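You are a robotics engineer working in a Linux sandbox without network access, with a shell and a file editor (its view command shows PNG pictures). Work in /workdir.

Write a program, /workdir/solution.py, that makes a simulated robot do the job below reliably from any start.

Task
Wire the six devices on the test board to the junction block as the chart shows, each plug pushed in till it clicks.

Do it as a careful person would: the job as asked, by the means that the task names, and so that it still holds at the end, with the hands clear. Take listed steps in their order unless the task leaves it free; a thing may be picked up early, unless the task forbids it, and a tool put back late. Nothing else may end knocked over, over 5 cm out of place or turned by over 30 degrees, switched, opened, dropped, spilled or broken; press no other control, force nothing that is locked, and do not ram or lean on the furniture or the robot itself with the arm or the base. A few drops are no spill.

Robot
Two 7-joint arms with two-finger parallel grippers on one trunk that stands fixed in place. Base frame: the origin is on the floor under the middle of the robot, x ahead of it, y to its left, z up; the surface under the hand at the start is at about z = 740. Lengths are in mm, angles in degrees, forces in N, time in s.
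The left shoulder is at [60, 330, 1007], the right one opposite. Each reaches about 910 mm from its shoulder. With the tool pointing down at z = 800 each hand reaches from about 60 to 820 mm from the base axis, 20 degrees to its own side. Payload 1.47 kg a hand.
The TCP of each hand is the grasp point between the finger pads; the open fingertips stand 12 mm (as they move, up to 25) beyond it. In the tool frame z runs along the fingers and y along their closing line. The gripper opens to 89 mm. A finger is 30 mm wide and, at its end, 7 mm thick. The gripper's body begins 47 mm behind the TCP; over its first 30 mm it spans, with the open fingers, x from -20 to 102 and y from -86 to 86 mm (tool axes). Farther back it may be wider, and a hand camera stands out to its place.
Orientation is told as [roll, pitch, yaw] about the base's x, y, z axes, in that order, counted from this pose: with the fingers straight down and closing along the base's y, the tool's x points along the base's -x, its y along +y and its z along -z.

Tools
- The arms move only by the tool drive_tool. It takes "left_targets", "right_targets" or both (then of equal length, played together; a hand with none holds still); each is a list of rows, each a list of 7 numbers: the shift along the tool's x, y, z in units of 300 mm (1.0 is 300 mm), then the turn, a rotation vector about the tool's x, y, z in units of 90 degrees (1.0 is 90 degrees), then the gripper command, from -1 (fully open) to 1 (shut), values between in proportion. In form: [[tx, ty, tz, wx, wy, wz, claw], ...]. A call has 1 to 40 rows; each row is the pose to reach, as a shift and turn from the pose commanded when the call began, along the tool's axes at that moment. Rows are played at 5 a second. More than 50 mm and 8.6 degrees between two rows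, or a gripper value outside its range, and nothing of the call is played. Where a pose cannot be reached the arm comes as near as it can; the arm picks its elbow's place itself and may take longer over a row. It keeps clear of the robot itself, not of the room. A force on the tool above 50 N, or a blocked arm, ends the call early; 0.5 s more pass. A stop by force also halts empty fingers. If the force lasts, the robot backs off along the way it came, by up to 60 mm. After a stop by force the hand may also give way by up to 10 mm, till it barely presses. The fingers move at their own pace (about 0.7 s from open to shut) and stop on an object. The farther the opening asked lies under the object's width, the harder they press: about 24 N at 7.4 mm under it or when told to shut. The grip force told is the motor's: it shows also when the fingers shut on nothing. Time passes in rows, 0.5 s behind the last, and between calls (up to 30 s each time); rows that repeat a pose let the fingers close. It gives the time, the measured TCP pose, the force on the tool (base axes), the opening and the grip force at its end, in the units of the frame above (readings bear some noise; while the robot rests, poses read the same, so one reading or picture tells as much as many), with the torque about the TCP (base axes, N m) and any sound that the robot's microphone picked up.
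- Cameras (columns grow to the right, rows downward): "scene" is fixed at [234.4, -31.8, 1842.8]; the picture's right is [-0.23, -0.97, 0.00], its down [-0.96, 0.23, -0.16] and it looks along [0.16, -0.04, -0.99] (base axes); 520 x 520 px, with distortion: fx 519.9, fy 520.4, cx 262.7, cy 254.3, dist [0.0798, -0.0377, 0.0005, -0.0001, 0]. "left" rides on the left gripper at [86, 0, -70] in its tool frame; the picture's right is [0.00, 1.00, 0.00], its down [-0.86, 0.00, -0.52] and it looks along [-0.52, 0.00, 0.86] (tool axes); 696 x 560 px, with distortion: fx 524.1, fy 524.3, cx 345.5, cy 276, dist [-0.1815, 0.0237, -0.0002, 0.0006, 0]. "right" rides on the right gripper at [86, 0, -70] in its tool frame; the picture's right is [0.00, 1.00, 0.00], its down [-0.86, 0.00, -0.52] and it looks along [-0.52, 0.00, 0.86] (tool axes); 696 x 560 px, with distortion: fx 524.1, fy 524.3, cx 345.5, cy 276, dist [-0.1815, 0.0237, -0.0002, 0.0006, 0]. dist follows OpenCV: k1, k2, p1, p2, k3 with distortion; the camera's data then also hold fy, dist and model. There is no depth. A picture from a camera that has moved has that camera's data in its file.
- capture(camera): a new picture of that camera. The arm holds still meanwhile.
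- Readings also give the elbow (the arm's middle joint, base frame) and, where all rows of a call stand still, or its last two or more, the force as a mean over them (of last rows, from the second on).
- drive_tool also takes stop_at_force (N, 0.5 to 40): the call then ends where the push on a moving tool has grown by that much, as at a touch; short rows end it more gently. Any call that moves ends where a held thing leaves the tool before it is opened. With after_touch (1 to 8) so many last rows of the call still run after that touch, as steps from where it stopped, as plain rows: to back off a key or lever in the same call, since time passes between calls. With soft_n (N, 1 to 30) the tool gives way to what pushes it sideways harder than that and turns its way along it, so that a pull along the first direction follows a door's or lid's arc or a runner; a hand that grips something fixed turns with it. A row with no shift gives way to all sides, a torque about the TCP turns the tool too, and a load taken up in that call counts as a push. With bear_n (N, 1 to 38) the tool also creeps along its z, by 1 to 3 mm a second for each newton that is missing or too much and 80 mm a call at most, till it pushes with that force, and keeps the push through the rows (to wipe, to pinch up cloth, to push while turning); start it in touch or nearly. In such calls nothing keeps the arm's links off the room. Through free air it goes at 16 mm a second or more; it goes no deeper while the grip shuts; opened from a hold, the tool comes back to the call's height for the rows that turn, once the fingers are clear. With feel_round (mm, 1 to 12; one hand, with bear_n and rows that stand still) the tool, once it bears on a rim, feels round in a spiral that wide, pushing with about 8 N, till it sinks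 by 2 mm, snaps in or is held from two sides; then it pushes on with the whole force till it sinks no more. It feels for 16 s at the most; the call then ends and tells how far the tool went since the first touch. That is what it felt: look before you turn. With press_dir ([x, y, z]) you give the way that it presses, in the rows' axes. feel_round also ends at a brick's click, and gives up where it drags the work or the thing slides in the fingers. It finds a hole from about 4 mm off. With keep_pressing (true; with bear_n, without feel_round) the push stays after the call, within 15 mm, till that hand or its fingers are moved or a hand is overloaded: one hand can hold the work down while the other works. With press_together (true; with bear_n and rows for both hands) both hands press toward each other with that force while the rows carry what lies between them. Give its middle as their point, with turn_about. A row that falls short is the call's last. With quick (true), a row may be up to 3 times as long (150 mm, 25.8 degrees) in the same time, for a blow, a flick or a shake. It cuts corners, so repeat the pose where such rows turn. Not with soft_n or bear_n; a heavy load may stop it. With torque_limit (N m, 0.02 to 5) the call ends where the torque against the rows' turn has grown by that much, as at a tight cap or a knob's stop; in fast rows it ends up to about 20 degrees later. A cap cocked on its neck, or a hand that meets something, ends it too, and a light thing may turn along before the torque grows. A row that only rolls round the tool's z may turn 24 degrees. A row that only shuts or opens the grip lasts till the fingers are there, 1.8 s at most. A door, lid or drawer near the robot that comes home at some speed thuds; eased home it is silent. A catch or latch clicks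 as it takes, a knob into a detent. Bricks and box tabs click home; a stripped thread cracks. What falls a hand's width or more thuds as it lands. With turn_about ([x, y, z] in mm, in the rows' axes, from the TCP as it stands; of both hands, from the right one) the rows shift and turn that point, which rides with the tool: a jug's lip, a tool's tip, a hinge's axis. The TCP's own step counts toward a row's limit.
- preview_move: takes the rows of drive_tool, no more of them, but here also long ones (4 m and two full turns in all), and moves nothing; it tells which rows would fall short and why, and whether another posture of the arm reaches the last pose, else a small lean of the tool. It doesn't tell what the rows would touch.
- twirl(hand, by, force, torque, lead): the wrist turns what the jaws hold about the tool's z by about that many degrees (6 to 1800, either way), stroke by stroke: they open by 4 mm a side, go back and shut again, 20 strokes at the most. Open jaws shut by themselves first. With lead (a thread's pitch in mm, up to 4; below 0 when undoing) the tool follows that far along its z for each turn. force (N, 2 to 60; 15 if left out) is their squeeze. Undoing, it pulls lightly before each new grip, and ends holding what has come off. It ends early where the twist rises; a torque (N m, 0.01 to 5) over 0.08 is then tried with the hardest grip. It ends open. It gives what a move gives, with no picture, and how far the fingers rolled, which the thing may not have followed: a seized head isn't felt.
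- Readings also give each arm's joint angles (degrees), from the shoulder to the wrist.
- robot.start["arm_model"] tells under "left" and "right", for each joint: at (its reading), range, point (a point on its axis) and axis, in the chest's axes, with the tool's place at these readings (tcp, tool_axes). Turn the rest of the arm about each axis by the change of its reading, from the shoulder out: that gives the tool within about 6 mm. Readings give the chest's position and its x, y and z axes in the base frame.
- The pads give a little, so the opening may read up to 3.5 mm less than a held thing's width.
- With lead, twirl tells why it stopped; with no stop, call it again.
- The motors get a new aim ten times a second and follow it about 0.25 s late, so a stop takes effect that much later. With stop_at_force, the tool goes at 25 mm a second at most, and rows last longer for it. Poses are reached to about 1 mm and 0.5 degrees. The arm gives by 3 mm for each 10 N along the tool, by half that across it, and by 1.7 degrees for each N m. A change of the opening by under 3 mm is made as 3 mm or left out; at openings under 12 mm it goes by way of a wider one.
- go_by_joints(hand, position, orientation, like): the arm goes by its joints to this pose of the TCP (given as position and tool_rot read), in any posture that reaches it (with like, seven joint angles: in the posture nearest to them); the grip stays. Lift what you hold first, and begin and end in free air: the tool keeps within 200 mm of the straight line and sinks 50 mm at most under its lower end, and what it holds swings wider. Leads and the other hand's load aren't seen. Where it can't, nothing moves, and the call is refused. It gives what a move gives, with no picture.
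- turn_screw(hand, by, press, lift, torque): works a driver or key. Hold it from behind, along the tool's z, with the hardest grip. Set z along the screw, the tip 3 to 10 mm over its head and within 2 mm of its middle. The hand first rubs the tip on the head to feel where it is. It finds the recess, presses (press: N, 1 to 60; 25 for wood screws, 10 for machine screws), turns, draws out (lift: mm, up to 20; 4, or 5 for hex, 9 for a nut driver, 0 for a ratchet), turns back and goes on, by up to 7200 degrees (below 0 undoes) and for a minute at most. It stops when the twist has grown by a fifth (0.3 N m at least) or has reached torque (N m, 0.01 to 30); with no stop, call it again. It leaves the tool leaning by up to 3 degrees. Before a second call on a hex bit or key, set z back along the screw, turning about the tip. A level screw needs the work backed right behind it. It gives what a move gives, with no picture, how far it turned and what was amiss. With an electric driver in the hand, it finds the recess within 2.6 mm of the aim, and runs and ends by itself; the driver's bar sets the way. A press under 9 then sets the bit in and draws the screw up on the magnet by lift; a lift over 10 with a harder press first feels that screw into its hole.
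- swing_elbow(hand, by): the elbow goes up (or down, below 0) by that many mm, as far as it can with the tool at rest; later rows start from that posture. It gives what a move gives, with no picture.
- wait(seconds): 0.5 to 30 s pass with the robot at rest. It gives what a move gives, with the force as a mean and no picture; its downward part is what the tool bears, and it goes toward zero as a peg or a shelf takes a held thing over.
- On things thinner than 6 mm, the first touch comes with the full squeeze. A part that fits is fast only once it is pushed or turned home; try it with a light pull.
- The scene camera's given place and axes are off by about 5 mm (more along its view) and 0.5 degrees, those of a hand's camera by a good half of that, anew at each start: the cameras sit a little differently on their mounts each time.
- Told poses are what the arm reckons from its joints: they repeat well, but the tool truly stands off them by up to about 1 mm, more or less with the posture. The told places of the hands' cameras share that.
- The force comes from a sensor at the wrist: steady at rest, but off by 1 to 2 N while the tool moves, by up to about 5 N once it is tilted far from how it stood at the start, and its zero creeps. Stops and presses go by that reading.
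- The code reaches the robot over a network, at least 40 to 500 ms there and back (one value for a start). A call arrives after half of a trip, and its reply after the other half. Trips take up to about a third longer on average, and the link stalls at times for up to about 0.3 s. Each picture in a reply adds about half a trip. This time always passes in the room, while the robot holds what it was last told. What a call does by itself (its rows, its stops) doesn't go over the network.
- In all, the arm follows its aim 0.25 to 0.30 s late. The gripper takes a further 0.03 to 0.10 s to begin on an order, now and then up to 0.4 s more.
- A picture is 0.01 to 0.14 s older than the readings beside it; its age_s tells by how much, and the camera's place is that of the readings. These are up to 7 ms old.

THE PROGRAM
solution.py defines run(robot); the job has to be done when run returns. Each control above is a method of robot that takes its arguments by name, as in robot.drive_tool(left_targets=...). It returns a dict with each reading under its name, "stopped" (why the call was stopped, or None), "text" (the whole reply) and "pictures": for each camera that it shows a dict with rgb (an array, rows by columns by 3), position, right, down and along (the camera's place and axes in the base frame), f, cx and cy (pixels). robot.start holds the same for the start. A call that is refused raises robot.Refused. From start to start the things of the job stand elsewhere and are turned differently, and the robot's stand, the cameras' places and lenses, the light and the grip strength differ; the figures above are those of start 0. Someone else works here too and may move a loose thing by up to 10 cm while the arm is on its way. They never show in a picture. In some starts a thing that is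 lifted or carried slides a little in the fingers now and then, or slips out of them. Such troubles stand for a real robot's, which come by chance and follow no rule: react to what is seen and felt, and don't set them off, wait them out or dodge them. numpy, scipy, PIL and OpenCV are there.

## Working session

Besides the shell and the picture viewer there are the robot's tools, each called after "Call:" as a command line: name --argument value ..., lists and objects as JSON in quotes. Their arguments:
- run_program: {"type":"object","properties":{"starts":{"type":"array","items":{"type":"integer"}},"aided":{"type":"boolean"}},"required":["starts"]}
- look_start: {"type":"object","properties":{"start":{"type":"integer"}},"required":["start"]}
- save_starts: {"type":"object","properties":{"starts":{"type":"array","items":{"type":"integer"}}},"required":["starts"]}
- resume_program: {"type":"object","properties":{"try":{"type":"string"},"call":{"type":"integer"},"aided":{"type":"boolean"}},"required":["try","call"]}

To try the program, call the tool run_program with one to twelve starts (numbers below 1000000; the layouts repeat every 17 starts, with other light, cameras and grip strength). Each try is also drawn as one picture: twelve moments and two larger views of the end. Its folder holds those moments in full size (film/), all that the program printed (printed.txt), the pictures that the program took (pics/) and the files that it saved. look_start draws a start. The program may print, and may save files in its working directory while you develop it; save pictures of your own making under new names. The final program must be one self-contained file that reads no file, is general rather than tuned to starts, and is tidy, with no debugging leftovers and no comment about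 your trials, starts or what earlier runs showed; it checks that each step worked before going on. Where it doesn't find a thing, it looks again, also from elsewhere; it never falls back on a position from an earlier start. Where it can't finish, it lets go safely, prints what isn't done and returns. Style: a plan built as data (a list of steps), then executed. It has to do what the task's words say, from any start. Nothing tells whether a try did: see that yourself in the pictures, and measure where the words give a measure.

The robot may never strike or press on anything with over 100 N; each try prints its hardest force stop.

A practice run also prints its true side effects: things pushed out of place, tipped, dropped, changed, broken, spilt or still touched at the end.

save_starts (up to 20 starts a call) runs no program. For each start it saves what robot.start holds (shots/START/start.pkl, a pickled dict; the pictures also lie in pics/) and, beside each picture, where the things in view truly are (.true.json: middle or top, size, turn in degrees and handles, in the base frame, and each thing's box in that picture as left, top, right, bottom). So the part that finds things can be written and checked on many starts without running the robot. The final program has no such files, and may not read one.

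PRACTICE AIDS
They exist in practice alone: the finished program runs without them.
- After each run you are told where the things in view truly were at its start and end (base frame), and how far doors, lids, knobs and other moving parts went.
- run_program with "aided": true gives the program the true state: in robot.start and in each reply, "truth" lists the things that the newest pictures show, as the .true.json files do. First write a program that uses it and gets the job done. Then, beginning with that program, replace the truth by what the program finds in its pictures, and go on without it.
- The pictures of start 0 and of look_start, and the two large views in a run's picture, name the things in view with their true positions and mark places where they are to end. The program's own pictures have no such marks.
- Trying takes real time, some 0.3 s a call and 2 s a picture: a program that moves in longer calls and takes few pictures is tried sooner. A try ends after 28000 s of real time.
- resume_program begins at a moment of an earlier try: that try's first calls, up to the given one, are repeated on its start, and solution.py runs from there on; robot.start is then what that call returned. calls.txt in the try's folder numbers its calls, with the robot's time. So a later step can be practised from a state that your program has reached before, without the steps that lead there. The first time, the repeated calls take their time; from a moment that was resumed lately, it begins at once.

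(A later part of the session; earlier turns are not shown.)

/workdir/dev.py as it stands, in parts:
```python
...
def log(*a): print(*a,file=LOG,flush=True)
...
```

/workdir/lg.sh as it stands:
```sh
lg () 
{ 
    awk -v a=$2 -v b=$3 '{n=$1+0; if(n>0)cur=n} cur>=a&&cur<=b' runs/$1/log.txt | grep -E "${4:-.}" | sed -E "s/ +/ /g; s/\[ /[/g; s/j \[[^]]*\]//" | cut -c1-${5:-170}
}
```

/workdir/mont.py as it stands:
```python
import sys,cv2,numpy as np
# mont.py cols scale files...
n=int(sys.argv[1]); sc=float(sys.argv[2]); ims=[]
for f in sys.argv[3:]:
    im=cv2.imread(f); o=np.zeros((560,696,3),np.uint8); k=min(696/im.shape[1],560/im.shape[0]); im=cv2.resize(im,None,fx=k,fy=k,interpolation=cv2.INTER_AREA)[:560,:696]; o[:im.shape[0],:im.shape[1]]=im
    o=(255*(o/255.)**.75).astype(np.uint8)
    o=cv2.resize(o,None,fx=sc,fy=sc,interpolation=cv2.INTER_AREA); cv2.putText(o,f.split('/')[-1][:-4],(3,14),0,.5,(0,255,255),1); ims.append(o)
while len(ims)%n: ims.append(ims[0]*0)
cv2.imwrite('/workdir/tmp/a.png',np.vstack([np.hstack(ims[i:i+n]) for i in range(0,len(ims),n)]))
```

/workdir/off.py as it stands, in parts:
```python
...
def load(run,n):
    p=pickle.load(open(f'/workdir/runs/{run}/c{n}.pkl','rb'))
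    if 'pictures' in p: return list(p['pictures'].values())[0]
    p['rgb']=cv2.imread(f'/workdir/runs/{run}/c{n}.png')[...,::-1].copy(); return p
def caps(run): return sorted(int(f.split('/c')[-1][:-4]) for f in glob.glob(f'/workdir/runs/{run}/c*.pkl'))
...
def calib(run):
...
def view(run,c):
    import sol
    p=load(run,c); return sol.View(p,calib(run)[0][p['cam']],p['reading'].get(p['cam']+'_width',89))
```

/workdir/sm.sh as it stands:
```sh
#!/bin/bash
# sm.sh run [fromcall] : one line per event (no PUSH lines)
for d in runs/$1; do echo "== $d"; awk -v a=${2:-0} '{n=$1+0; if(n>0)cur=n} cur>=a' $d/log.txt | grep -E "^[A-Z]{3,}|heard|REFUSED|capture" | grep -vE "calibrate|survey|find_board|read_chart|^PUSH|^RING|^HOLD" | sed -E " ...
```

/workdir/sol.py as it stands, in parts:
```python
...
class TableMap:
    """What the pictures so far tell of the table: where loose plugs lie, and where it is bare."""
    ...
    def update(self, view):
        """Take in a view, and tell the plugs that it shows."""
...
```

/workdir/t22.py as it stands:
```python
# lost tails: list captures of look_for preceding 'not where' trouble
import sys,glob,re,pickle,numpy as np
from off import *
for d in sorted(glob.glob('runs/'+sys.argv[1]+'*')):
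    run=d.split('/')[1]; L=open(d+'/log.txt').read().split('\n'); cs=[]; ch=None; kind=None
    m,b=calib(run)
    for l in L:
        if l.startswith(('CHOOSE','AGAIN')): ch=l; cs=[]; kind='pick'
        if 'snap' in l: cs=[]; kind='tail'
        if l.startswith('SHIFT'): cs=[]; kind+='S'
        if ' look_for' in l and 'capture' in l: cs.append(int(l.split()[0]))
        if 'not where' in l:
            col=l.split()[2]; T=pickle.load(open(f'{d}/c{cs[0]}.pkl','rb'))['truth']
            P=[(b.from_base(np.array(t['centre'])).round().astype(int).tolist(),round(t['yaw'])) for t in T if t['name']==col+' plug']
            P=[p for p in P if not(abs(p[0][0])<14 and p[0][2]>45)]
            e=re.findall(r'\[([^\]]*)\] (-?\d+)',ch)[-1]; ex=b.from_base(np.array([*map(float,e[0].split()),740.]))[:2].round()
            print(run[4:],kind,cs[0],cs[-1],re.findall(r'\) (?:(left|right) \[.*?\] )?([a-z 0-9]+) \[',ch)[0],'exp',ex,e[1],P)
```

```bash
cd /workdir; export OMP_NUM_THREADS=1; python3 t23.py 020 2>&1 | cut -c1-100; python3 t22.py 020 2>&1 | cut -c1-250
```

```text
-189 42 244 vacuum -130 0 (224, -2, 22)
-57 31 610 port 1 -142 1 (278, -5, 5)
-43 35 247 port 3 138 0 (169, 15, -42)
36 37 380 light  142 0 (271, 1, 19)
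38 31 287 vacuum -122 0 (222, -11, 13)
39 31 84 signal -130 0 ('edge', [])
41 31 188 emerge 138 0 ('edge', [(331, 17)])
41 33 223 vacuum -146 0 (250, -8, 14)
41 33 375 port 4 142 0 (212, 0, 0)
41 35 310 port 4 142 0 (168, -5, 0)
41 42 70 port 5 146 0 (184, 0, 21)
41 42 388 port 4 142 0 (260, -6, 13)
42 29 125 emerge 142 0 (189, 3, 35)
42 29 183 vacuum -146 0 (253, -8, 12)
42 29 242 port 3 142 0 ('edge', [(339, 14)])
42 29 349 port 4 142 0 (241, -5, -2)
42 30 64 signal -134 0 (270, 11, 28)
42 30 137 emerge 142 0 (202, -2, 24)
42 30 417 port 4 142 0 (267, -4, 15)
42 33 63 signal -146 0 ('edge', [(336, 9)])
42 33 165 emerge 142 0 (187, -13, 18)
42 33 284 gate s -146 0 (237, 5, 9)
42 35 64 signal -142 0 (200, -7, 22)
42 35 126 port 2 142 0 (232, 0, 15)
42 35 185 vacuum -146 0 (195, 12, 18)
42 37 65 signal -142 0 (221, -8, 19)
42 37 121 emerge 142 0 ('edge', [(338, 11)])
42 42 142 emerge 142 0 ('edge', [(337, 12)])
42 42 443 port 1 -142 0 (251, -2, 18)
43 29 67 signal -142 0 (234, -5, 20)
43 30 305 gate s -142 0 ('edge', [])
43 32 64 signal -122 0 (241, 1, 27)
46 30 195 port 6 -142 0 ('edge', [(324, 20)])
51 31 539 light  142 0 (250, -6, 19)
66 31 375 port 3 138 1 (232, 14, -34)
85 37 443 port 1 -142 0 (239, -18, 9)
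94 42 329 port 3 142 1 (229, -6, -7)
103 37 309 port 3 146 1 (212, 4, -41)
139 30 588 port 1 -142 0 (190, 6, 81)
999 29 288 port 3 126 0 (295, 6, 31)
999 29 451 port 1 -142 1 (209, -5, 13)
999 30 242 vacuum -142 0 (312, -1, 1)
999 31 130 signal -130 0 (135, 1, 48)
999 31 230 port 2 142 0 (293, -3, 13)
999 31 433 port 3 138 0 ('edge', [])
999 31 479 port 3 122 0 (213, 3, -55)
999 33 106 signal -122 0 (254, -4, 23)
999 33 434 port 1 -142 0 (201, 15, 48)
999 35 387 port 1 142 0 (272, -7, 4)
999 37 169 emerge 122 0 (262, 1, 21)
999 37 226 vacuum -142 0 (223, -13, 21)
999 42 185 port 2 146 0 (285, -5, 13)
start29 tail 242 248 ('left', 'port 3') exp [-172.  177.] 142 [([-310, 154, -14], -84)]
start30 tail 195 201 ('right', 'port 6') exp [-171. -245.] -142 [([-241, 130, 7], 172), ([-199, 124, 7], 170), ([-308, -186, -16], 84), ([-146, 27, 7], 175), ([-104, 24, 8], -4)]
start31 tail 84 90 ('right', 'signal lamp') exp [-143. -482.] -130 [([-229, 108, 7], -158), ([-190, 124, 7], -158), ([-242, -213, 8], -164), ([-206, -209, 8], -175), ([-153, 32, 7], 157), ([-115, 16, 7], 145)]
start31 tail 188 194 ('left', 'emergency stop') exp [-168.  462.] 138 [([-309, 429, -13], -84), ([-20, 407, 7], 7), ([22, 410, 7], -176)]
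start31 tail 433 439 ('', 'port 3') exp [-160.  189.] 138 [([-205, 153, 7], -171)]
start33 tail 63 69 ('right', 'signal lamp') exp [-190. -438.] -146 [([-240, 94, 7], -164), ([-200, 105, 8], 28), ([-312, -433, -12], 81), ([-117, 12, 7], -160), ([-78, 26, 7], -160)]
start37 tail 121 127 ('left', 'emergency stop') exp [-180.  450.] 142 [([-310, 442, -12], -85), ([-26, 397, 9], -12), ([15, 389, 9], 167)]
start42 tail 142 148 ('left', 'emergency stop') exp [-180.  450.] 142 [([-309, 440, -12], -83), ([-125, 288, 7], 33), ([-90, 310, 7], -149)]
```

```bash
cd /workdir; sed -i 's/s\/np.float32\/\/g;/s\/np.float32\/\/g; s\/np.float64\/\/g;/' sm.sh; sed -i "s/s\/TROUBLE the \/!\//s\/TROUBLE the \/!\/; s\/ hand did not arrive.*the held thing.*\/ SLIP\/; s\/, 0.0\$\/\//" sm.sh; ./sm.sh 020_start30 280 | cut -c1-900; ./sm.sh 020_start31 320 | cut -c1-900; cat pu.py | head -20; python3 pu.py 020_start30 | cut -c1-220
```

```text
== runs/020_start30
c294;#299 R snap;c305;F None;c307;Fw [107, 53], 11, 0.31, HITS;c310;F [ 0, -2], 2, 0.39, HITS;SHIFT right [ 446 -360] -149 [ 343 -416] -135 33 0.0 0.0 [0.39, 0.03, 1.01];!right SLIP;c321;F [55, 24], -26, HITS;c324;F [-0, 0], 1, HITS;SHIFT right [ 398 -392] -160 [ 319 -388] -144 -3.7 0.0 0.0 [0.0, 0.03, 0.03];c338;F [8, 5], -37;c346;!plug has moved in the fingers;c355;F [8, 0], -28;c363;#373 R snap
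CHOOSE light-4 left [277 28] port 4 [346 43 ] 142 -60 4;c389;ok;c402;#411 L snap;c417;F [-25, 20], -4;c425;#433 L snap
CHOOSE tag-1 left [371 -68] port 1 [346 145 ] 142 -53 2;c450;F [ 2, -6], -1;c463;c481;c491;c509;c521;c530;!plug did not click into the port 1
CHOOSE tag-1 right [320 114] port 1 [ 346 -175] -142 -67 2;c559;ok;c572;#581 R snap;c588;F [10, 61], -62;c591;ok;c599;#606 L snap;c612;c616;c619;c622;c624;
== runs/020_start31
CHOOSE gate-3 left [546 259] port 3 [407 39] 138 37 6;c333;F [ 1, -2], 0, HITS;SHIFT left [546 257] 94 [495 340] 102 -3.7 0.0 0.0 [0.0, 0.03, 0.05];c346;ok;c359;#368 L snap;c375;F [-45, -64], -53, 0.65;c378;F [-0, -0], 1, 0.7;SHIFT right [362 -24] 105 [387 47] 135 33 0.0 180 [0.7, 0.13, 0.2];!fingers did not come down on the table;c384;F [-0, 1], -1, 0.69;SHIFT right [362 -24] 104 [387 47] 135 -33 0.0 180 [0.69, 0.43, 0.16];!fingers did not come down on the table;c390;F [-0, -0], 0, 0.7;SHIFT right [361 -24] 104 [387 47] 135 33 0.0 180 [0.7, 0.42, 0.49];!fingers did not come down on the table
AGAIN gate-3 port 3 [407 39] 138;#409 L pop;c418;#426 L snap;c433;F None;c435;Fw None;c437;Fw None;c439;Fw None;!yellow plug is not where it should be
AGAIN gate-3 port 3 [460 76] 122;#454 L pop;c463;#472 L snap;c479;F [-15, -34], -74;c487;#495 R snap
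CHOOSE light-4 left [338 -40] light barrier [387 225] 142 -59 5;c512;ok;c525;#533 L snap;c539;F [-9, 13], 0;c547;#555 L snap
CHOOSE tag-1 right [ 453 -134 ] port 1 [ 395 -224] -142 -29 3;c571;F [-0, -0], 0, 0.14;SHIFT right [ 452 -134] 68 [378 -77] 87 33 0.0 180 [0.14, 0.03, 0.03];c584;ok;c597;#603 R snap;c610;F [-32, -29], 14;c618;#625 L snap;c631;c635;c638;c641;c643;
# push summary: pu.py runprefix [all]
import sys,glob,re
for d in sorted(glob.glob('runs/'+sys.argv[1]+'*')):
    print('==',d); cur=None; out=[]
    for l in open(d+'/log.txt'):
        if ' capture ' in l: c=l.split()[0]; 
        if l.startswith('HOLD'): cur=dict(c=c,hold=re.sub(' +',' ',l[5:-1]),push=[],snap=False); out.append(cur)
        if l.startswith('RING'): cur['ring']=re.sub(' +',' ',l[5:-1])
        if l.startswith('PUSH'): cur['push'].append([float(x) for x in re.findall(r'-?\d+\.?\d*',l)])
        if 'snap' in l and cur: cur['snap']=True
        if 'press<' in l: cur['hand']=l.split()[2]
    for o in out:
        if len(sys.argv)>2 or not o['snap'] or len(o['push'])>6:
            print(o['c'],o.get('hand'),o['hold'],o.get('ring'),'SNAP' if o['snap'] else '-',' | '.join('%.1f %.1f %.1f F%.0f %.0f %.0f'%tuple(p[2:]) for p in (o['push'] if len(o['push'])<4 else [o['push'][0],o['push'][2],o['push'][-1]])),len(o['push']))
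    print(len(out),sum(o['snap'] for o in out))
== runs/020_start30
346 None [-5.4 2.4 -2. ] -0.36 None -  0
463 L [-1.2 0.8 0. ] -0.73 port 1 [-0.2 -0.3 0. ] - 0.1 0.1 -2.5 F0 2 6 | -0.1 -0.4 -5.5 F1 4 16 | -1.6 -0.4 -14.3 F1 2 26 12
481 L [-6. 0.8 0. ] -0.8 port 1 [-0. -0.7 0. ] - -1.5 0.3 -6.2 F-0 1 2 | -1.4 -0.1 -6.4 F-2 3 10 | -0.7 -0.5 -7.0 F-1 2 17 3
491 L [-6. 1.2 -1.5] -0.72 port 1 [ 0.2 -0.3 0. ] - -0.8 -0.8 -2.9 F-1 1 7 | -1.4 -4.4 -7.7 F0 -2 11 | -0.5 -4.8 -12.6 F-1 -0 23 11
509 L [-5.2 0.4 2. ] -0.45 port 1 [-0.4 -0.4 0. ] - -2.1 0.1 -6.7 F0 -0 0 | -1.8 0.2 -11.5 F0 1 9 | -1.5 -0.1 -12.1 F-2 4 17 4
521 L [-5.6 0.4 1. ] -0.43 port 1 [-0.3 -0.4 -0. ] - -1.8 -0.5 -7.4 F-0 0 0 | -2.4 -0.6 -11.8 F-0 -0 -0 2
530 L [-5.4 0.4 3.5] -0.45 port 1 [-0.3 -0.4 -0. ] - -1.5 0.9 -7.0 F0 0 -0 | -2.7 0.1 -11.2 F0 -0 0 | -2.5 -0.1 -12.3 F-2 3 8 3
20 13
```

```bash
cd /workdir; . ./lg.sh; lg 020_start30 463 482 "PUSH|HOLD|RING|plug_in" 120;  lg 020_start31 379 394 "touch|take" 100; python3 mont.py 3 0.75 runs/020_start30/c463.png runs/020_start30/c481.png runs/020_start30/c509.png runs/020_start31/c375.png runs/020_start31/c378.png runs/020_start31/c433.png
```

```text
463 plug_in<lay_and_plug_in capture left
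HOLD [-1.2 0.8 0. ] -0.73
RING port 1 [-0.2 -0.3 0. ]
464 push_home<plug_in L t865/1338 [495.7 -23.2 822.1] [0 70 -160] F [-0.8 -0.1 -0.3] w 14.4  
465 push_home<plug_in L t866/1343 [495.8 -23.1 815.6] [0 70 -160] F [-1.9 1. 2.8] w 14.4  
PUSH 7.0 0.0 [0.1 0.1 -2.5] [0.5 1.6 5.7]
PUSH 12.0 0.0 [0.2 -0.2 -4.4] [0.7 2.1 10.4]
PUSH 16.0 0.0 [-0.1 -0.4 -5.5] [1.2 3.7 15.8]
PUSH 19.0 0.0 [-0.3 -0.4 -5.8] [2.2 1.1 17.9]
PUSH 20.5 0.0 [-0.3 -0.3 -5.7] [2.1 1.7 19.6]
PUSH 20.5 1.5 [-0.4 -0.5 -6.5] [1.6 0.6 20.2]
PUSH 20.5 -1.5 [-0.4 -0.6 -6.5] [1.9 1.8 21.1]
PUSH 21.0 3.0 [-0.4 -0.7 -6.8] [-0.2 1.8 21.5]
PUSH 21.0 -3.0 [-0.4 -0.4 -6.9] [2.5 -1.7 18.3]
PUSH 24.0 0.0 [-1. -0.6 -8.3] [2.1 0.8 23.6]
PUSH 27.0 0.0 [-1.2 -0.6 -10.8] [2.1 0.4 23.8]
PUSH 30.0 0.0 [-1.6 -0.4 -14.3] [1.3 1.9 26.3]
479 plug_in<lay_and_plug_in L t884/1375 [494.3 -18.5 821.3] [0 70 -160] F [-0.9 -0.4 -0.3] w 14.8  
480 plug_in<lay_and_plug_in L t886/1378 [497.3 -24. 859.1] [0 70 -160] F [-0.8 0. -0.3] w 14.8  
481 plug_in<lay_and_plug_in capture left
HOLD [-6. 0.8 0. ] -0.8
RING port 1 [-0. -0.7 0. ]
482 push_home<plug_in L t889/1385 [491.7 -26.1 822.2] [0 70 -160] F [-0.6 -0.1 -0.2] w 14.8  
379 take<lift R t849/1198 [353.8 6.9 786.7] [0 0 105] F [0.9 -0.6 0.4] w 18.2  
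380 touch<take R t852/1202 [354.3 7.9 776.5] [0 0 105] F [0.8 -0.1 1.6] w 18.9  ["stopped in row 8 (
385 take<lift R t862/1215 [369.7 -56.9 787.4] [0 0 104] F [1. 0. 0.3] w 16.3  
386 touch<take R t864/1219 [370.1 -56.4 778.5] [0 0 104] F [0.9 -0.5 1.5] w 16.3  ["stopped in row 7
391 take<lift R t875/1233 [354. 7.9 786.8] [0 0 104] F [0.9 -0.5 0.4] w 17.6  
392 touch<take R t878/1236 [354. 8.2 777.1] [0 0 104] F [0.8 0.3 1.6] w 17.6  ["stopped in row 7 (ri
```

View /workdir/tmp/a.png

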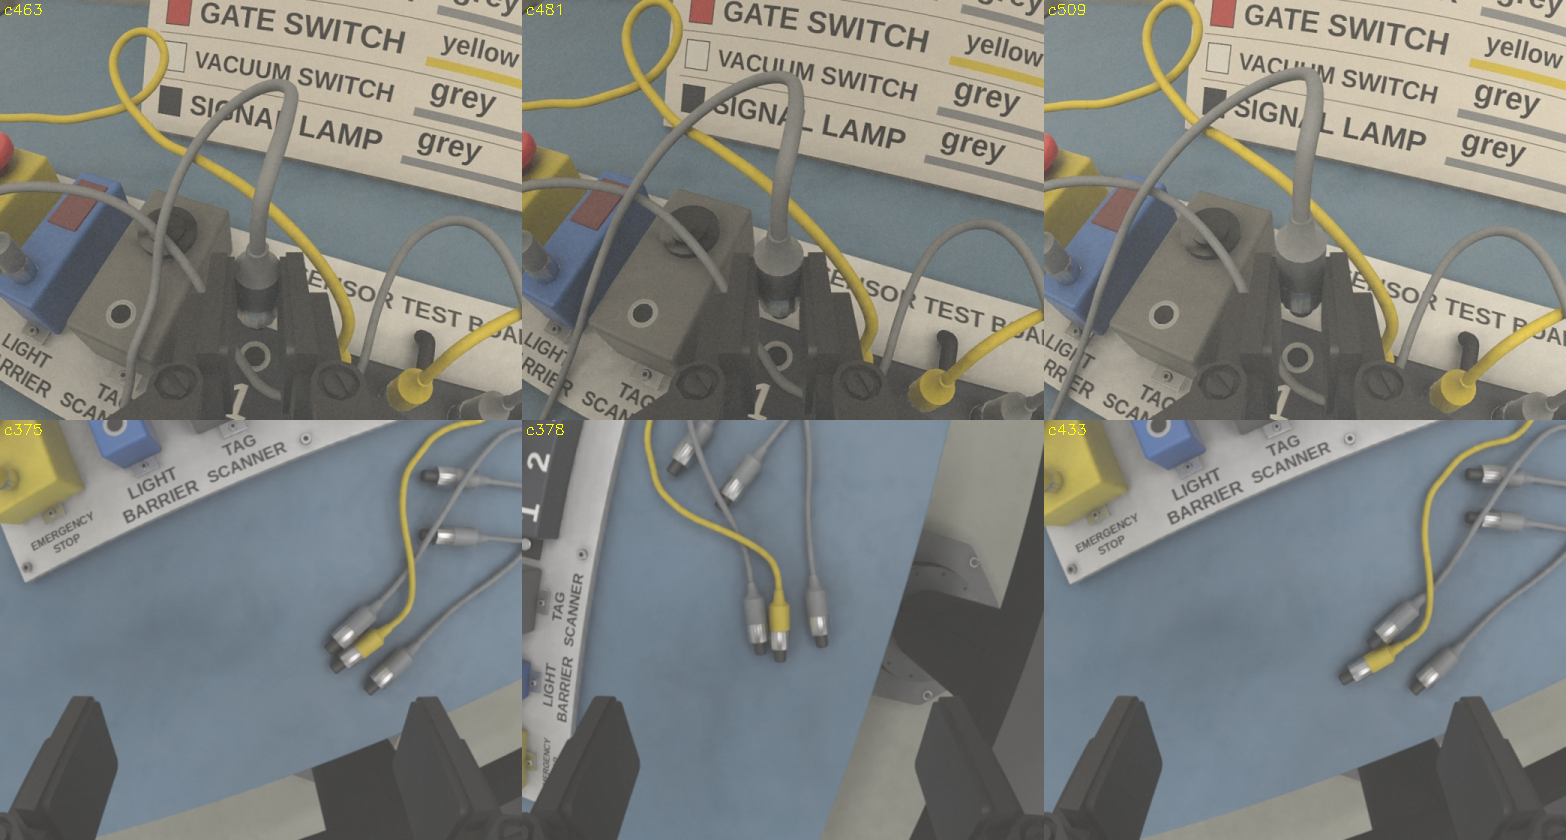

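```bash
cd /workdir; export OMP_NUM_THREADS=1; python3 - <<'EOF'
from off import *; from sol import *
run='020_start31'; m,b=calib(run); T=TableMap(b)
for c in caps(run):
    if 394<c<440:
        p=load(run,c)
        if p['who'].startswith(('survey','look')): print(c,p['who'][:6],[(q.middle[:2].round().tolist(),round(q.azimuth),round(float(q.score),2)) for q in T.update(view(run,c)) if q.colour=='yellow'])
EOF
cat t9.py; for s in 29 33 35 37 42; do ./sm.sh 020_start$s | grep -E "SHIFT|!|refused" | cut -c1-420; done; python3 pu.py 020 | grep -v "^==" | cut -c1-170 | grep -v " port 1 "
```

```text
396 survey []
398 survey [([362.0, -24.0], 105, 0.66)]
402 survey [([362.0, -22.0], 104, 0.58)]
404 survey []
433 look_f [([362.0, 3.0], 97, 0.67)]
435 look_f [([362.0, 3.0], 97, 0.69), ([374.0, -11.0], -33, 0.32)]
437 look_f [([363.0, 3.0], 97, 0.67)]
439 look_f [([363.0, 3.0], 97, 0.66)]
# offline planner test
from off import *; import sol; from sol import *
import sys,time
sol.log=print
class R:
    class Refused(Exception): pass
for run in sys.argv[1:]:
    n=int(run.split('start')[1])%17; R.start=pickle.load(open(f'shots/{n}/start.pkl','rb'))
    job=Job(R); m,b=calib(run); job.board=b; job.table=TableMap(b)
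    for h in job.hands: h.board=b
    k=0
    for c in caps(run):
        p=pickle.load(open(f'runs/{run}/c{c}.pkl','rb'))
        if p['who'].startswith('survey') and k<4: job.table.update(view(run,c)); k+=1
    print(run,[round(job.table.crowding(p,BODY,~job.table.bare),2) for p in job.table.plugs])
    links=[Link('emergency stop','yellow','port 2'),Link('light barrier','grey','port 4'),Link('tag scanner','grey','port 1'),Link('gate switch','yellow','port 3'),Link('vacuum switch','grey','port 6'),Link('signal lamp','grey','port 5')]
    for l in links:
        t=time.time(); pl,lay=job.choose_beginning(l); print('   ',round(time.time()-t,1),job.strain(l,pl,lay))
CHOOSE gate-3 left [446 320] port 3 [396 177] 142 -24 6;c213;ok;c226;#235 L snap;c242;F None;c244;Fw None;c246;Fw None;c248;Fw None;!yellow plug is not where it should be
CHOOSE light-4 left [437 -37] port 4 [396 143] 142 -47 4;c324;ok;c337;#343 L snap;c349;F [-5, 3], -21;#355 L thud;!left SLIP;c360;F [16, 24], -17;c368;#374 L snap
CHOOSE tag-1 right [ 451 -258] port 1 [396 -74] -142 -9 2;c390;ok;#395 R thud;!right SLIP
CHOOSE tag-1 right [ 451 -250] port 1 [396 -74] -142 20 2;c411;ok;SHIFT right [ 450 -250] 92 [ 398 -258] 105 -3.7 0.0 180 [0.0, 0.03, 0.04];c424;ok;c437;#444 R snap;c451;F [19, 18], 6, HITS;SHIFT left [415 -56] -155 [359 -21] -153 -3.7 0.0 180 [0.0, 0.03, 0.03];c464;F [21, 6], -20;c472;#481 L snap;c487;c491;c494;c497;c499;
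CHOOSE signal-5 right [ 408 -215] signal lamp [ 428 -488] -146 -61 12;c38;ok;c51;#57 R snap;c63;F None;c65;Fw None;c67;Fw None;c69;Fw None;!grey plug is not where it should be
CHOOSE light-4 left [292 113] port 4 [345 143] 142 -59 4;c283;ok;c296;#304 L snap;c310;F [ 50, -45], -19, HITS;c313;F None;c315;Fw [1, 1], 2, HITS;c318;F [-1, -1], 0, HITS;SHIFT left [396 99] 144 [313 100] 150 -3.7 20 180 [0.0, 0.03, 0.03];c331;F [5, 3], 6;c339;#345 L snap
CHOOSE emergency-2 left [333 306] emergency stop [388 449] 142 -64 10;c94;ok;c107;#115 L snap;c121;F None;c123;Fw None;c125;Fw None;c127;Fw None;!yellow plug is not where it should be
CHOOSE vacuum-6 right [ 441 -183] vacuum switch [ 387 -376] -142 -45 8;c201;ok;c214;#220 R snap;c226;F [ 30, -12], -2, HITS;SHIFT right [ 417 -388] -163 [ 370 -354] -144 -3.7 0.0 180 [0.0, 0.03, 0.04];c239;F [22, 8], -32;c247;#254 R snap
CHOOSE gate-3 left [542 395] port 3 [385 163] 146 74 6;c270;F [-0, -1], 0, HITS;SHIFT left [542 394] 77 [451 417 ] 99 -3.7 0.0 0.0 [0.0, 0.03, 0.06];c283;ok;c296;#302 L snap;c309;F [ -1, -41], -60, 0.32;SHIFT right [384 123] 105 [366 217] 135 33 0.0 180 [0.32, 0.03, 0.12];c322;F [ 4, -1], -31;c330;#338 R snap
CHOOSE tag-1 right [440 27] port 1 [396 -76] -142 -52 2;c414;ok;c427;#436 R snap;c443;F [ 37, -37], 10, HITS;SHIFT left [ 433 -114] -151 [386 -79] -138 -3.7 0.0 180 [0.0, 0.03, 0.03];c456;F [ 5, -1], -17;c464;c483;#494 L snap;c500;c504;c507;c510;c512;
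CHOOSE signal-5 left [282 -32] port 5 [335 -53] 146 -22 12;c39;ok;c52;#63 L snap;c70;F [ 30, -46], 2, HITS;SHIFT right [365 -99 ] 167 [321 -23] 138 -3.7 0.0 180 [0.0, 0.03, 0.31];c83;F [4, 0], 22;c92;#97 R snap
CHOOSE emergency-2 left [298 254] emergency stop [337 300] 142 -82 10;c114;ok;c127;#136 L snap;c142;F None;c144;Fw None;c146;Fw None;c148;Fw None;!yellow plug is not where it should be
CHOOSE vacuum-6 right [ 402 -384] vacuum switch [ 374 -556] -130 -23 8;c217;ok;#229 refused;c231;#238 R snap;c244;F [-3, 16], -3, HITS;SHIFT right [ 372 -540] -152 [ 381 -618] -117 -3.7 0.0 180 [0.0, 0.03, 0.04];c257;F [11, 16], -23;c265;#273 R snap
CHOOSE gate-3 left [393 137 ] port 3 [346 27] 142 18 6;c289;F [-1, 0], 1, HITS;SHIFT left [393 137] 122 [342 110] 135 -3.7 0.0 180 [0.0, 0.03, 0.03];c302;ok;c315;#322 L snap;c329;F [ 8, -0], -26;c337;#343 R snap
13 13
346 None [-5.4 2.4 -2. ] -0.36 None -  0
20 13
16 16
3 3
330 L [-1.2 0.4 -1. ] -0.73 port 4 [0.2 0. 0. ] - 0.5 -3.1 4.3 F1 -1 8 | -0.0 -4.0 4.2 F0 -1 10 | 0.7 -5.2 3.5 F2 -2 15 3
342 L [-1.6 0.8 -1. ] -0.73 port 4 [ 0.7 -0.1 0. ] - 1.7 0.3 -0.0 F2 1 7 | -2.1 0.1 -1.1 F1 2 15 | -0.4 -0.0 -2.0 F-3 1 30 12
15 13
12 12
151 L [-3.4 1.6 -7. ] -0.73 emergency stop [ 1.2 0.4 -0. ] SNAP 0.9 -0.7 -3.1 F5 -1 5 | -0.2 -0.3 -5.9 F4 -1 16 | -0.8 -0.4 -10.6 F-0 -0 18 7
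464 L [ 2.4 1.6 11.5] -0.55 tag scanner [-0.3 0.1 -0. ] - 0.9 -0.5 -2.6 F5 -0 6 | 0.0 -0.4 -6.0 F10 1 13 | -1.7 -0.6 -8.6 F3 3 30 12
483 L [ 2.4 2. 16.5] -0.49 tag scanner [0. 0.3 0. ] SNAP 0.5 -0.7 -3.6 F4 -2 5 | -0.4 -1.0 -6.6 F9 -1 12 | -1.4 -1.0 -10.9 F7 0 20 9
14 13
13 13
```

```bash
cd /workdir; . ./lg.sh; lg 020_start33 342 375 "PUSH|HOLD|RING|capture" 70 | tr '\n' ';' | sed 's/plug_in<[a-z_]* capture//g; s/PUSH //g'; python3 mont.py 3 0.75 runs/020_start33/c330.png runs/020_start33/c342.png $(ls runs/020_start33/c3[56]?.png | head -1) runs/020_start37/c456.png runs/020_start37/c464.png runs/020_start37/c483.png
```

```text
342  left;HOLD [-1.6 0.8 -1. ] -0.73;RING port 4 [0.7 -0.1 0. ];7.0 0.0 [1.7 0.3 -0. ] [2. 1.2 6.6];12.0 0.0 [0.3 0.3 -0.4] [2.4 1.9 11.2];16.0 0.0 [-2.1 0.1 -1.1] [0.7 2.4 14.8];19.0 0.0 [-2.3 -0. -1.1] [-1.1 2.8 18.2];20.5 0.0 [-2.2 -0.3 -1.2] [-3. 4.3 21.4];20.5 1.5 [-2.2 -0.4 -1.2] [-5.1 2.8 22.3];20.5 -1.5 [-2.1 -0.3 -1.2] [-4.9 1.8 19.3];21.0 3.0 [-0.1 -0.1 -1.5] [-6.3 2. 20. ];21.0 -3.0 [0. -0. -1.4] [-3.9 1. 20.5];24.0 0.0 [0.1 -0.1 -1.4] [-4. 0.9 23.6];27.0 0.0 [0.1 -0.1 -1.5] [-4. 1.9 26.4];30.0 0.0 [-0.4 -0. -2. ] [-3.4 1.1 29.5];361  left;HOLD [-2.2 0.4 4. ] -0.72;RING port 4 [1.5 0.3 0. ];7.0 0.0 [0.7 -0.3 -4.3] [1.9 -0.4 4.7];12.0 0.0 [0.7 -0.5 -5.9] [4.3 0.6 7.5];16.0 0.0 [0.4 -0.2 -7. ] [5.6 1. 11.4];19.0 0.0 [0.2 -0.3 -8. ] [6. 1.2 15.2];20.5 0.0 [-0.9 -0.5 -11.4] [8. -0.9 16.3];375 look_for<pick_up capture left;
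```

View /workdir/tmp/a.png

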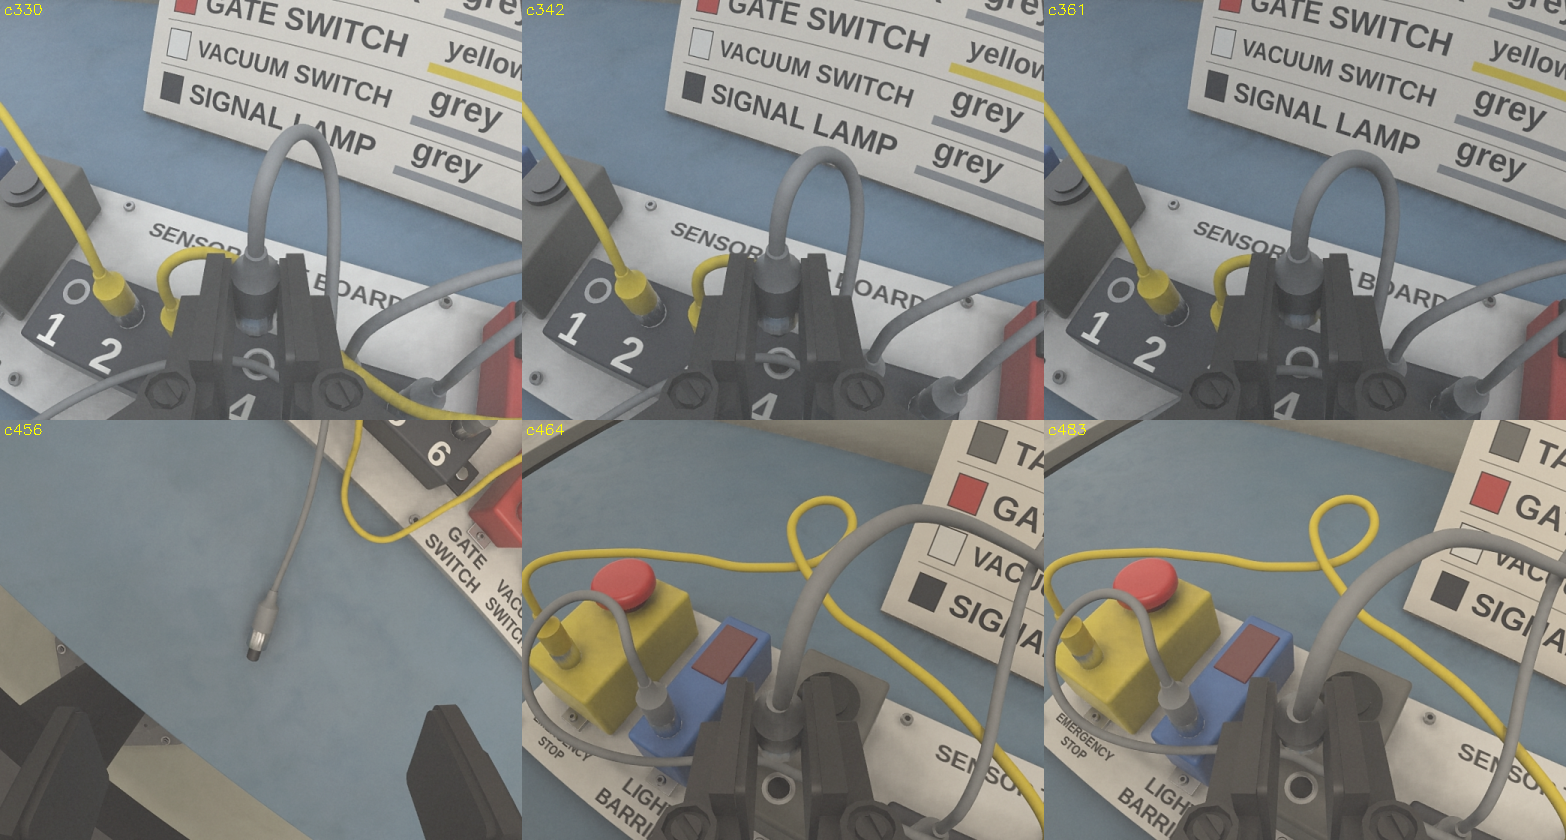

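```bash
cd /workdir; fs=""; for r in 020_start29 020_start30 020_start31 020_start33 020_start35 020_start37 020_start42 017_start19 017_start24; do c=$(grep "check_sockets.*capture left" runs/$r/log.txt | tail -1 | cut -d' ' -f1); fs="$fs runs/$r/c$c.png"; done; python3 mont.py 3 0.72 $fs; for r in 020_start29 020_start30 020_start31 020_start33 020_start35 020_start37 020_start42 017_start19 017_start24; do echo -n "$r: "; ./sm.sh $r | grep -E "^(CHOOSE|AGAIN)" | sed -E 's/^(CHOOSE|AGAIN) ([a-z]+)-. ((left|right) \[[^]]*\] )?([a-z]+).*/\2:\4:\5/' | tr '\n' ' '; echo; done
```

```text
020_start29: signal:right:signal emergency:left:emergency vacuum:right:vacuum gate:left:port gate::port light:left:port tag:right:port tag:right:port 
020_start30: signal:right:signal emergency:left:emergency vacuum:right:port vacuum::vacuum gate:right:gate light:left:port tag:left:port tag:right:port 
020_start31: signal:right:signal signal:right:signal signal::signal emergency:left:emergency emergency::port vacuum:right:vacuum gate:left:port gate::port gate::port light:left:light tag:right:port 
020_start33: signal:right:signal signal::signal emergency:left:emergency vacuum:right:vacuum gate:right:gate light:left:port tag:right:port 
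020_start35: signal:right:signal emergency:left:port vacuum:right:vacuum gate:left:port light:left:port tag:left:port 
020_start37: signal:right:signal emergency:left:emergency emergency::emergency vacuum:right:vacuum gate:left:port light:left:light tag:right:port 
020_start42: signal:left:port emergency:left:emergency emergency::port vacuum:right:vacuum gate:left:port light:left:port tag:right:port 
017_start19: signal:right:signal signal::port emergency:right:port vacuum:right:port gate:left:port gate::port light:left:port light::light tag:left:port tag::tag tag::tag tag::tag 
017_start24: signal:right:signal signal:right:port signal::signal emergency:left:port vacuum:right:port gate:right:gate light:left:port light::light tag:right:port tag:left:port 
```

View /workdir/tmp/a.png

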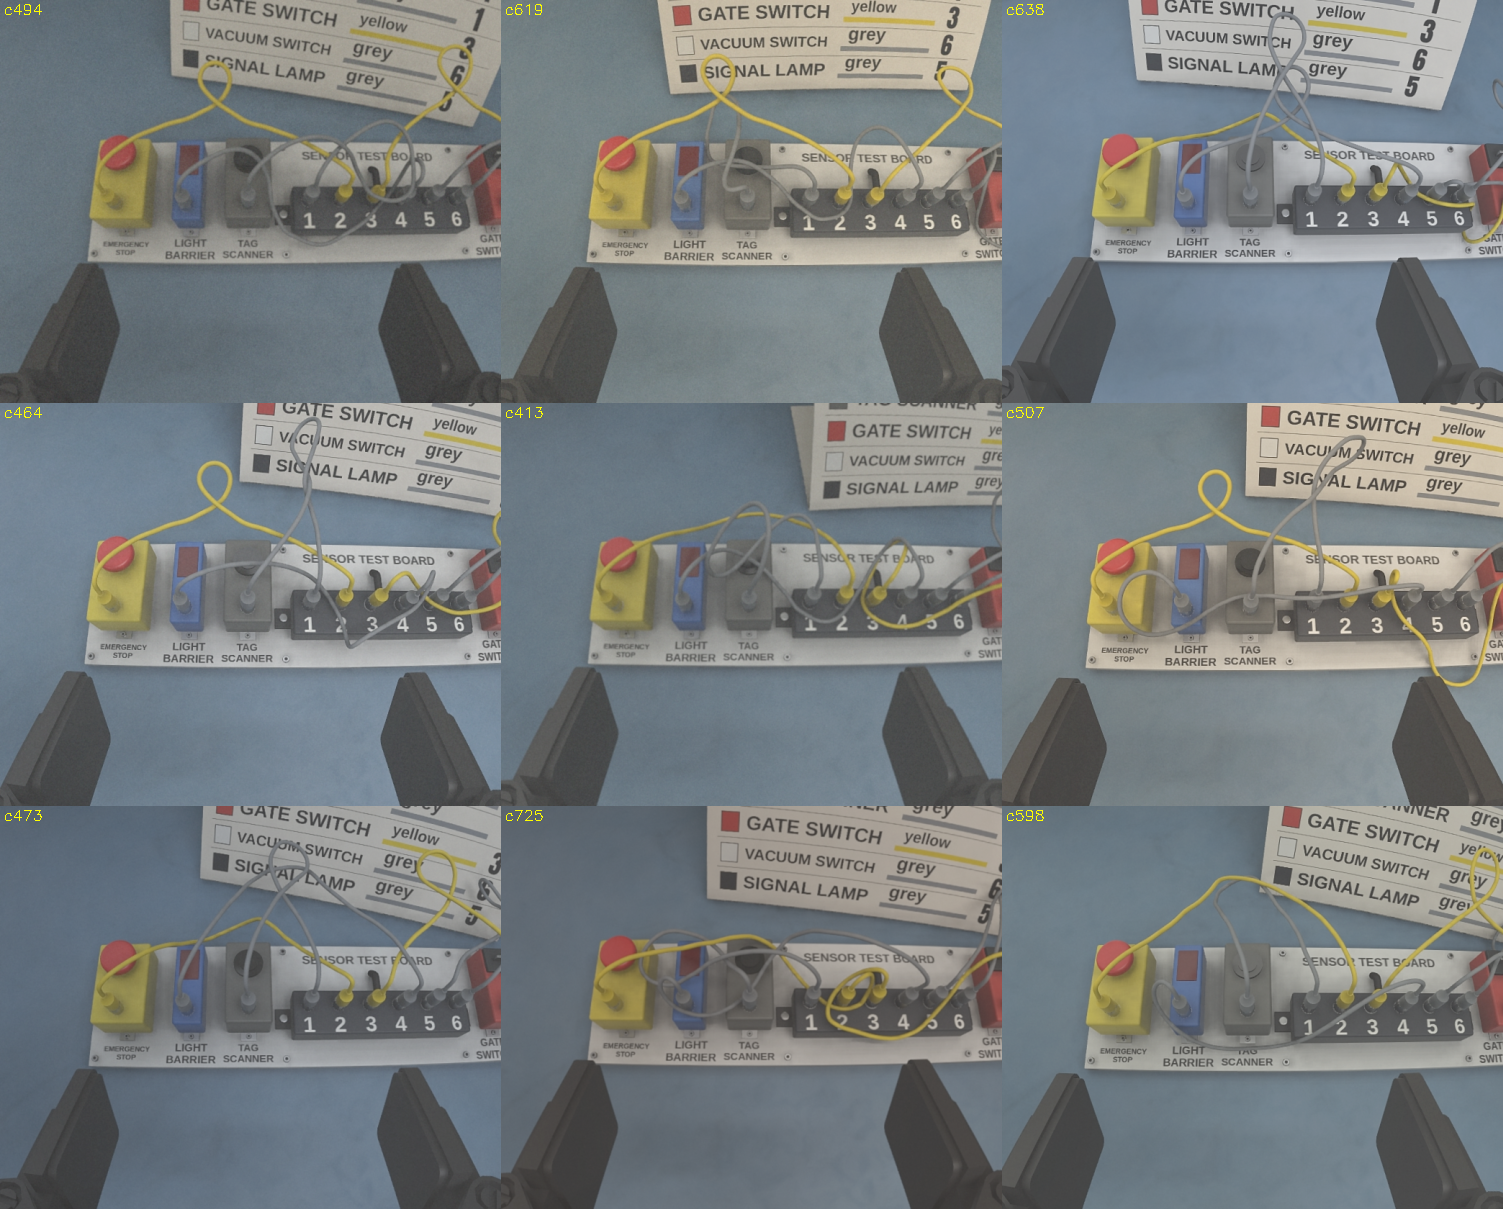

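```bash
cd /workdir; export OMP_NUM_THREADS=1; cat > t32.py <<'EOF'
# leads whose two plugs moved together between consecutive captures, with no grip in between
from off import *; import sys,re
for d in sorted(sum((glob.glob('runs/'+a+'*') for a in sys.argv[1:]),[])):
    run=d.split('/')[1]; last={}; L=open(d+'/log.txt').read().split('\n'); grips=[int(l.split()[0]) for l in L if 'grip<shut_on' in l]; prev=None
    for c in caps(run):
        p=pickle.load(open(f'{d}/c{c}.pkl','rb')); T=p['truth']
        if not T: continue
        P=np.array([t['centre'] for t in T if 'plug' in t['name']])
        if prev is not None and len(P)==len(prev[1]) and len(P)>=11:
            m=np.linalg.norm(P-prev[1],axis=1); n=sum(prev[0]<g<c for g in grips)
            if n==0 and (m>25).any() and not p['who'].startswith('plug_in') and not prev[2].startswith('plug_in'): print(run,prev[0],c,p['who'][:8],[(i,(P[i]-prev[1][i]).round().tolist()) for i in np.flatnonzero(m>25)])
        prev=(c,P,p['who'])
EOF
python3 t32.py 015 017 020 | cut -c1-200; python3 - <<'EOF'
from off import *
print([(c,len(load('020_start31',c)['truth'])) for c in caps('020_start31')[:30]])
EOF
grep -hE "did not close|did not come down" runs/0{15,17,20}*/printed.txt | sort | uniq -c; grep -c "held thing left" runs/0{15,17,20}*/log.txt | tr '\n' ' ' | sed 's/runs.//g; s/.log.txt//g'; grep -h "held thing left" runs/0{15,17,20}*/log.txt | sed -E 's/ +/ /g; s/ F .*stopped in (row [0-9]+).*/ \1/' | cut -c1-110
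```

```text
[(3, 16), (6, 16), (8, 16), (10, 16), (12, 16), (17, 16), (19, 16), (21, 16), (23, 16), (26, 16), (28, 16), (30, 16), (33, 16), (35, 16), (38, 16), (48, 16), (50, 16), (53, 16), (55, 16), (59, 16), (73, 16), (84, 16), (86, 16), (88, 16), (90, 16), (92, 16), (94, 16), (97, 16), (99, 16), (116, 16)]
      1 wire the gate switch: the fingers did not close on a plug
      4 wire the gate switch: the fingers did not come down on the table
      1 wire the light barrier: the fingers did not come down on the table
      1 wire the tag scanner: the fingers did not close on a plug
     15 wire the tag scanner: the fingers did not come down on the table
      3 wire the vacuum switch: the fingers did not close on a plug
015_start0:0 015_start1:2 015_start10:0 015_start2:0 015_start3:0 015_start7:0 017_start17:0 017_start19:0 017_start21:0 017_start22:0 017_start23:4 017_start24:2 017_start26:2 017_start28:0 020_start29:4 020_start30:2 020_start31:2 020_start32:0 020_start33:0 020_start35:0 020_start37:0 020_start42:0 684 push_home<plug_in R t1166/2368 [498.6 25.4 818.4] [ 0 69 160] row 3
TROUBLE the right hand did not arrive (stopped in row 3 (right hand): the held thing left the tool; the comman
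341 take<lift L t702/1320 [420.9 316.3 815.4] [ 0 0 -58] row 4
TROUBLE the left hand did not arrive (stopped in row 4 (left hand): the held thing left the tool; the commande
363 take<lift L t745/1387 [380.6 394.2 813.5] [ 0 0 137] row 4
TROUBLE the left hand did not arrive (stopped in row 4 (left hand): the held thing left the tool; the commande
44 lay_and_plug_in<begin R t81/133 [ 363.2 -360. 952.3] [ 0 -7 97] row 6
TROUBLE the right hand did not arrive (stopped in row 6 (right hand): the held thing left the tool; the comman
262 take<lift R t462/852 [517.1 134.7 869. ] [ 0 -20 133] row 5
TROUBLE the right hand did not arrive (stopped in row 5 (right hand): the held thing left the tool; the comman
355 plug_in<finish L t740/1080 [401.9 139. 868.9] [ 0 -19 140] row 1
TROUBLE the left hand did not arrive (stopped in row 1 (left hand): the held thing left the tool; the commande
395 take<lift R t819/1179 [ 453. -270.2 868.7] [ 0 -20 98] row 5
TROUBLE the right hand did not arrive (stopped in row 5 (right hand): the held thing left the tool; the comman
316 set_down<lay_down R t591/887 [ 320.3 -440.1 799. ] [ 0 0 45] row 7
TROUBLE the right hand did not arrive (stopped in row 7 (right hand): the held thing left the tool; the comman
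43 take<lift R t93/110 [ 442.5 -415.2 868.9] [ 0 -20 107] row 5
TROUBLE the right hand did not arrive (stopped in row 5 (right hand): the held thing left the tool; the comman
```

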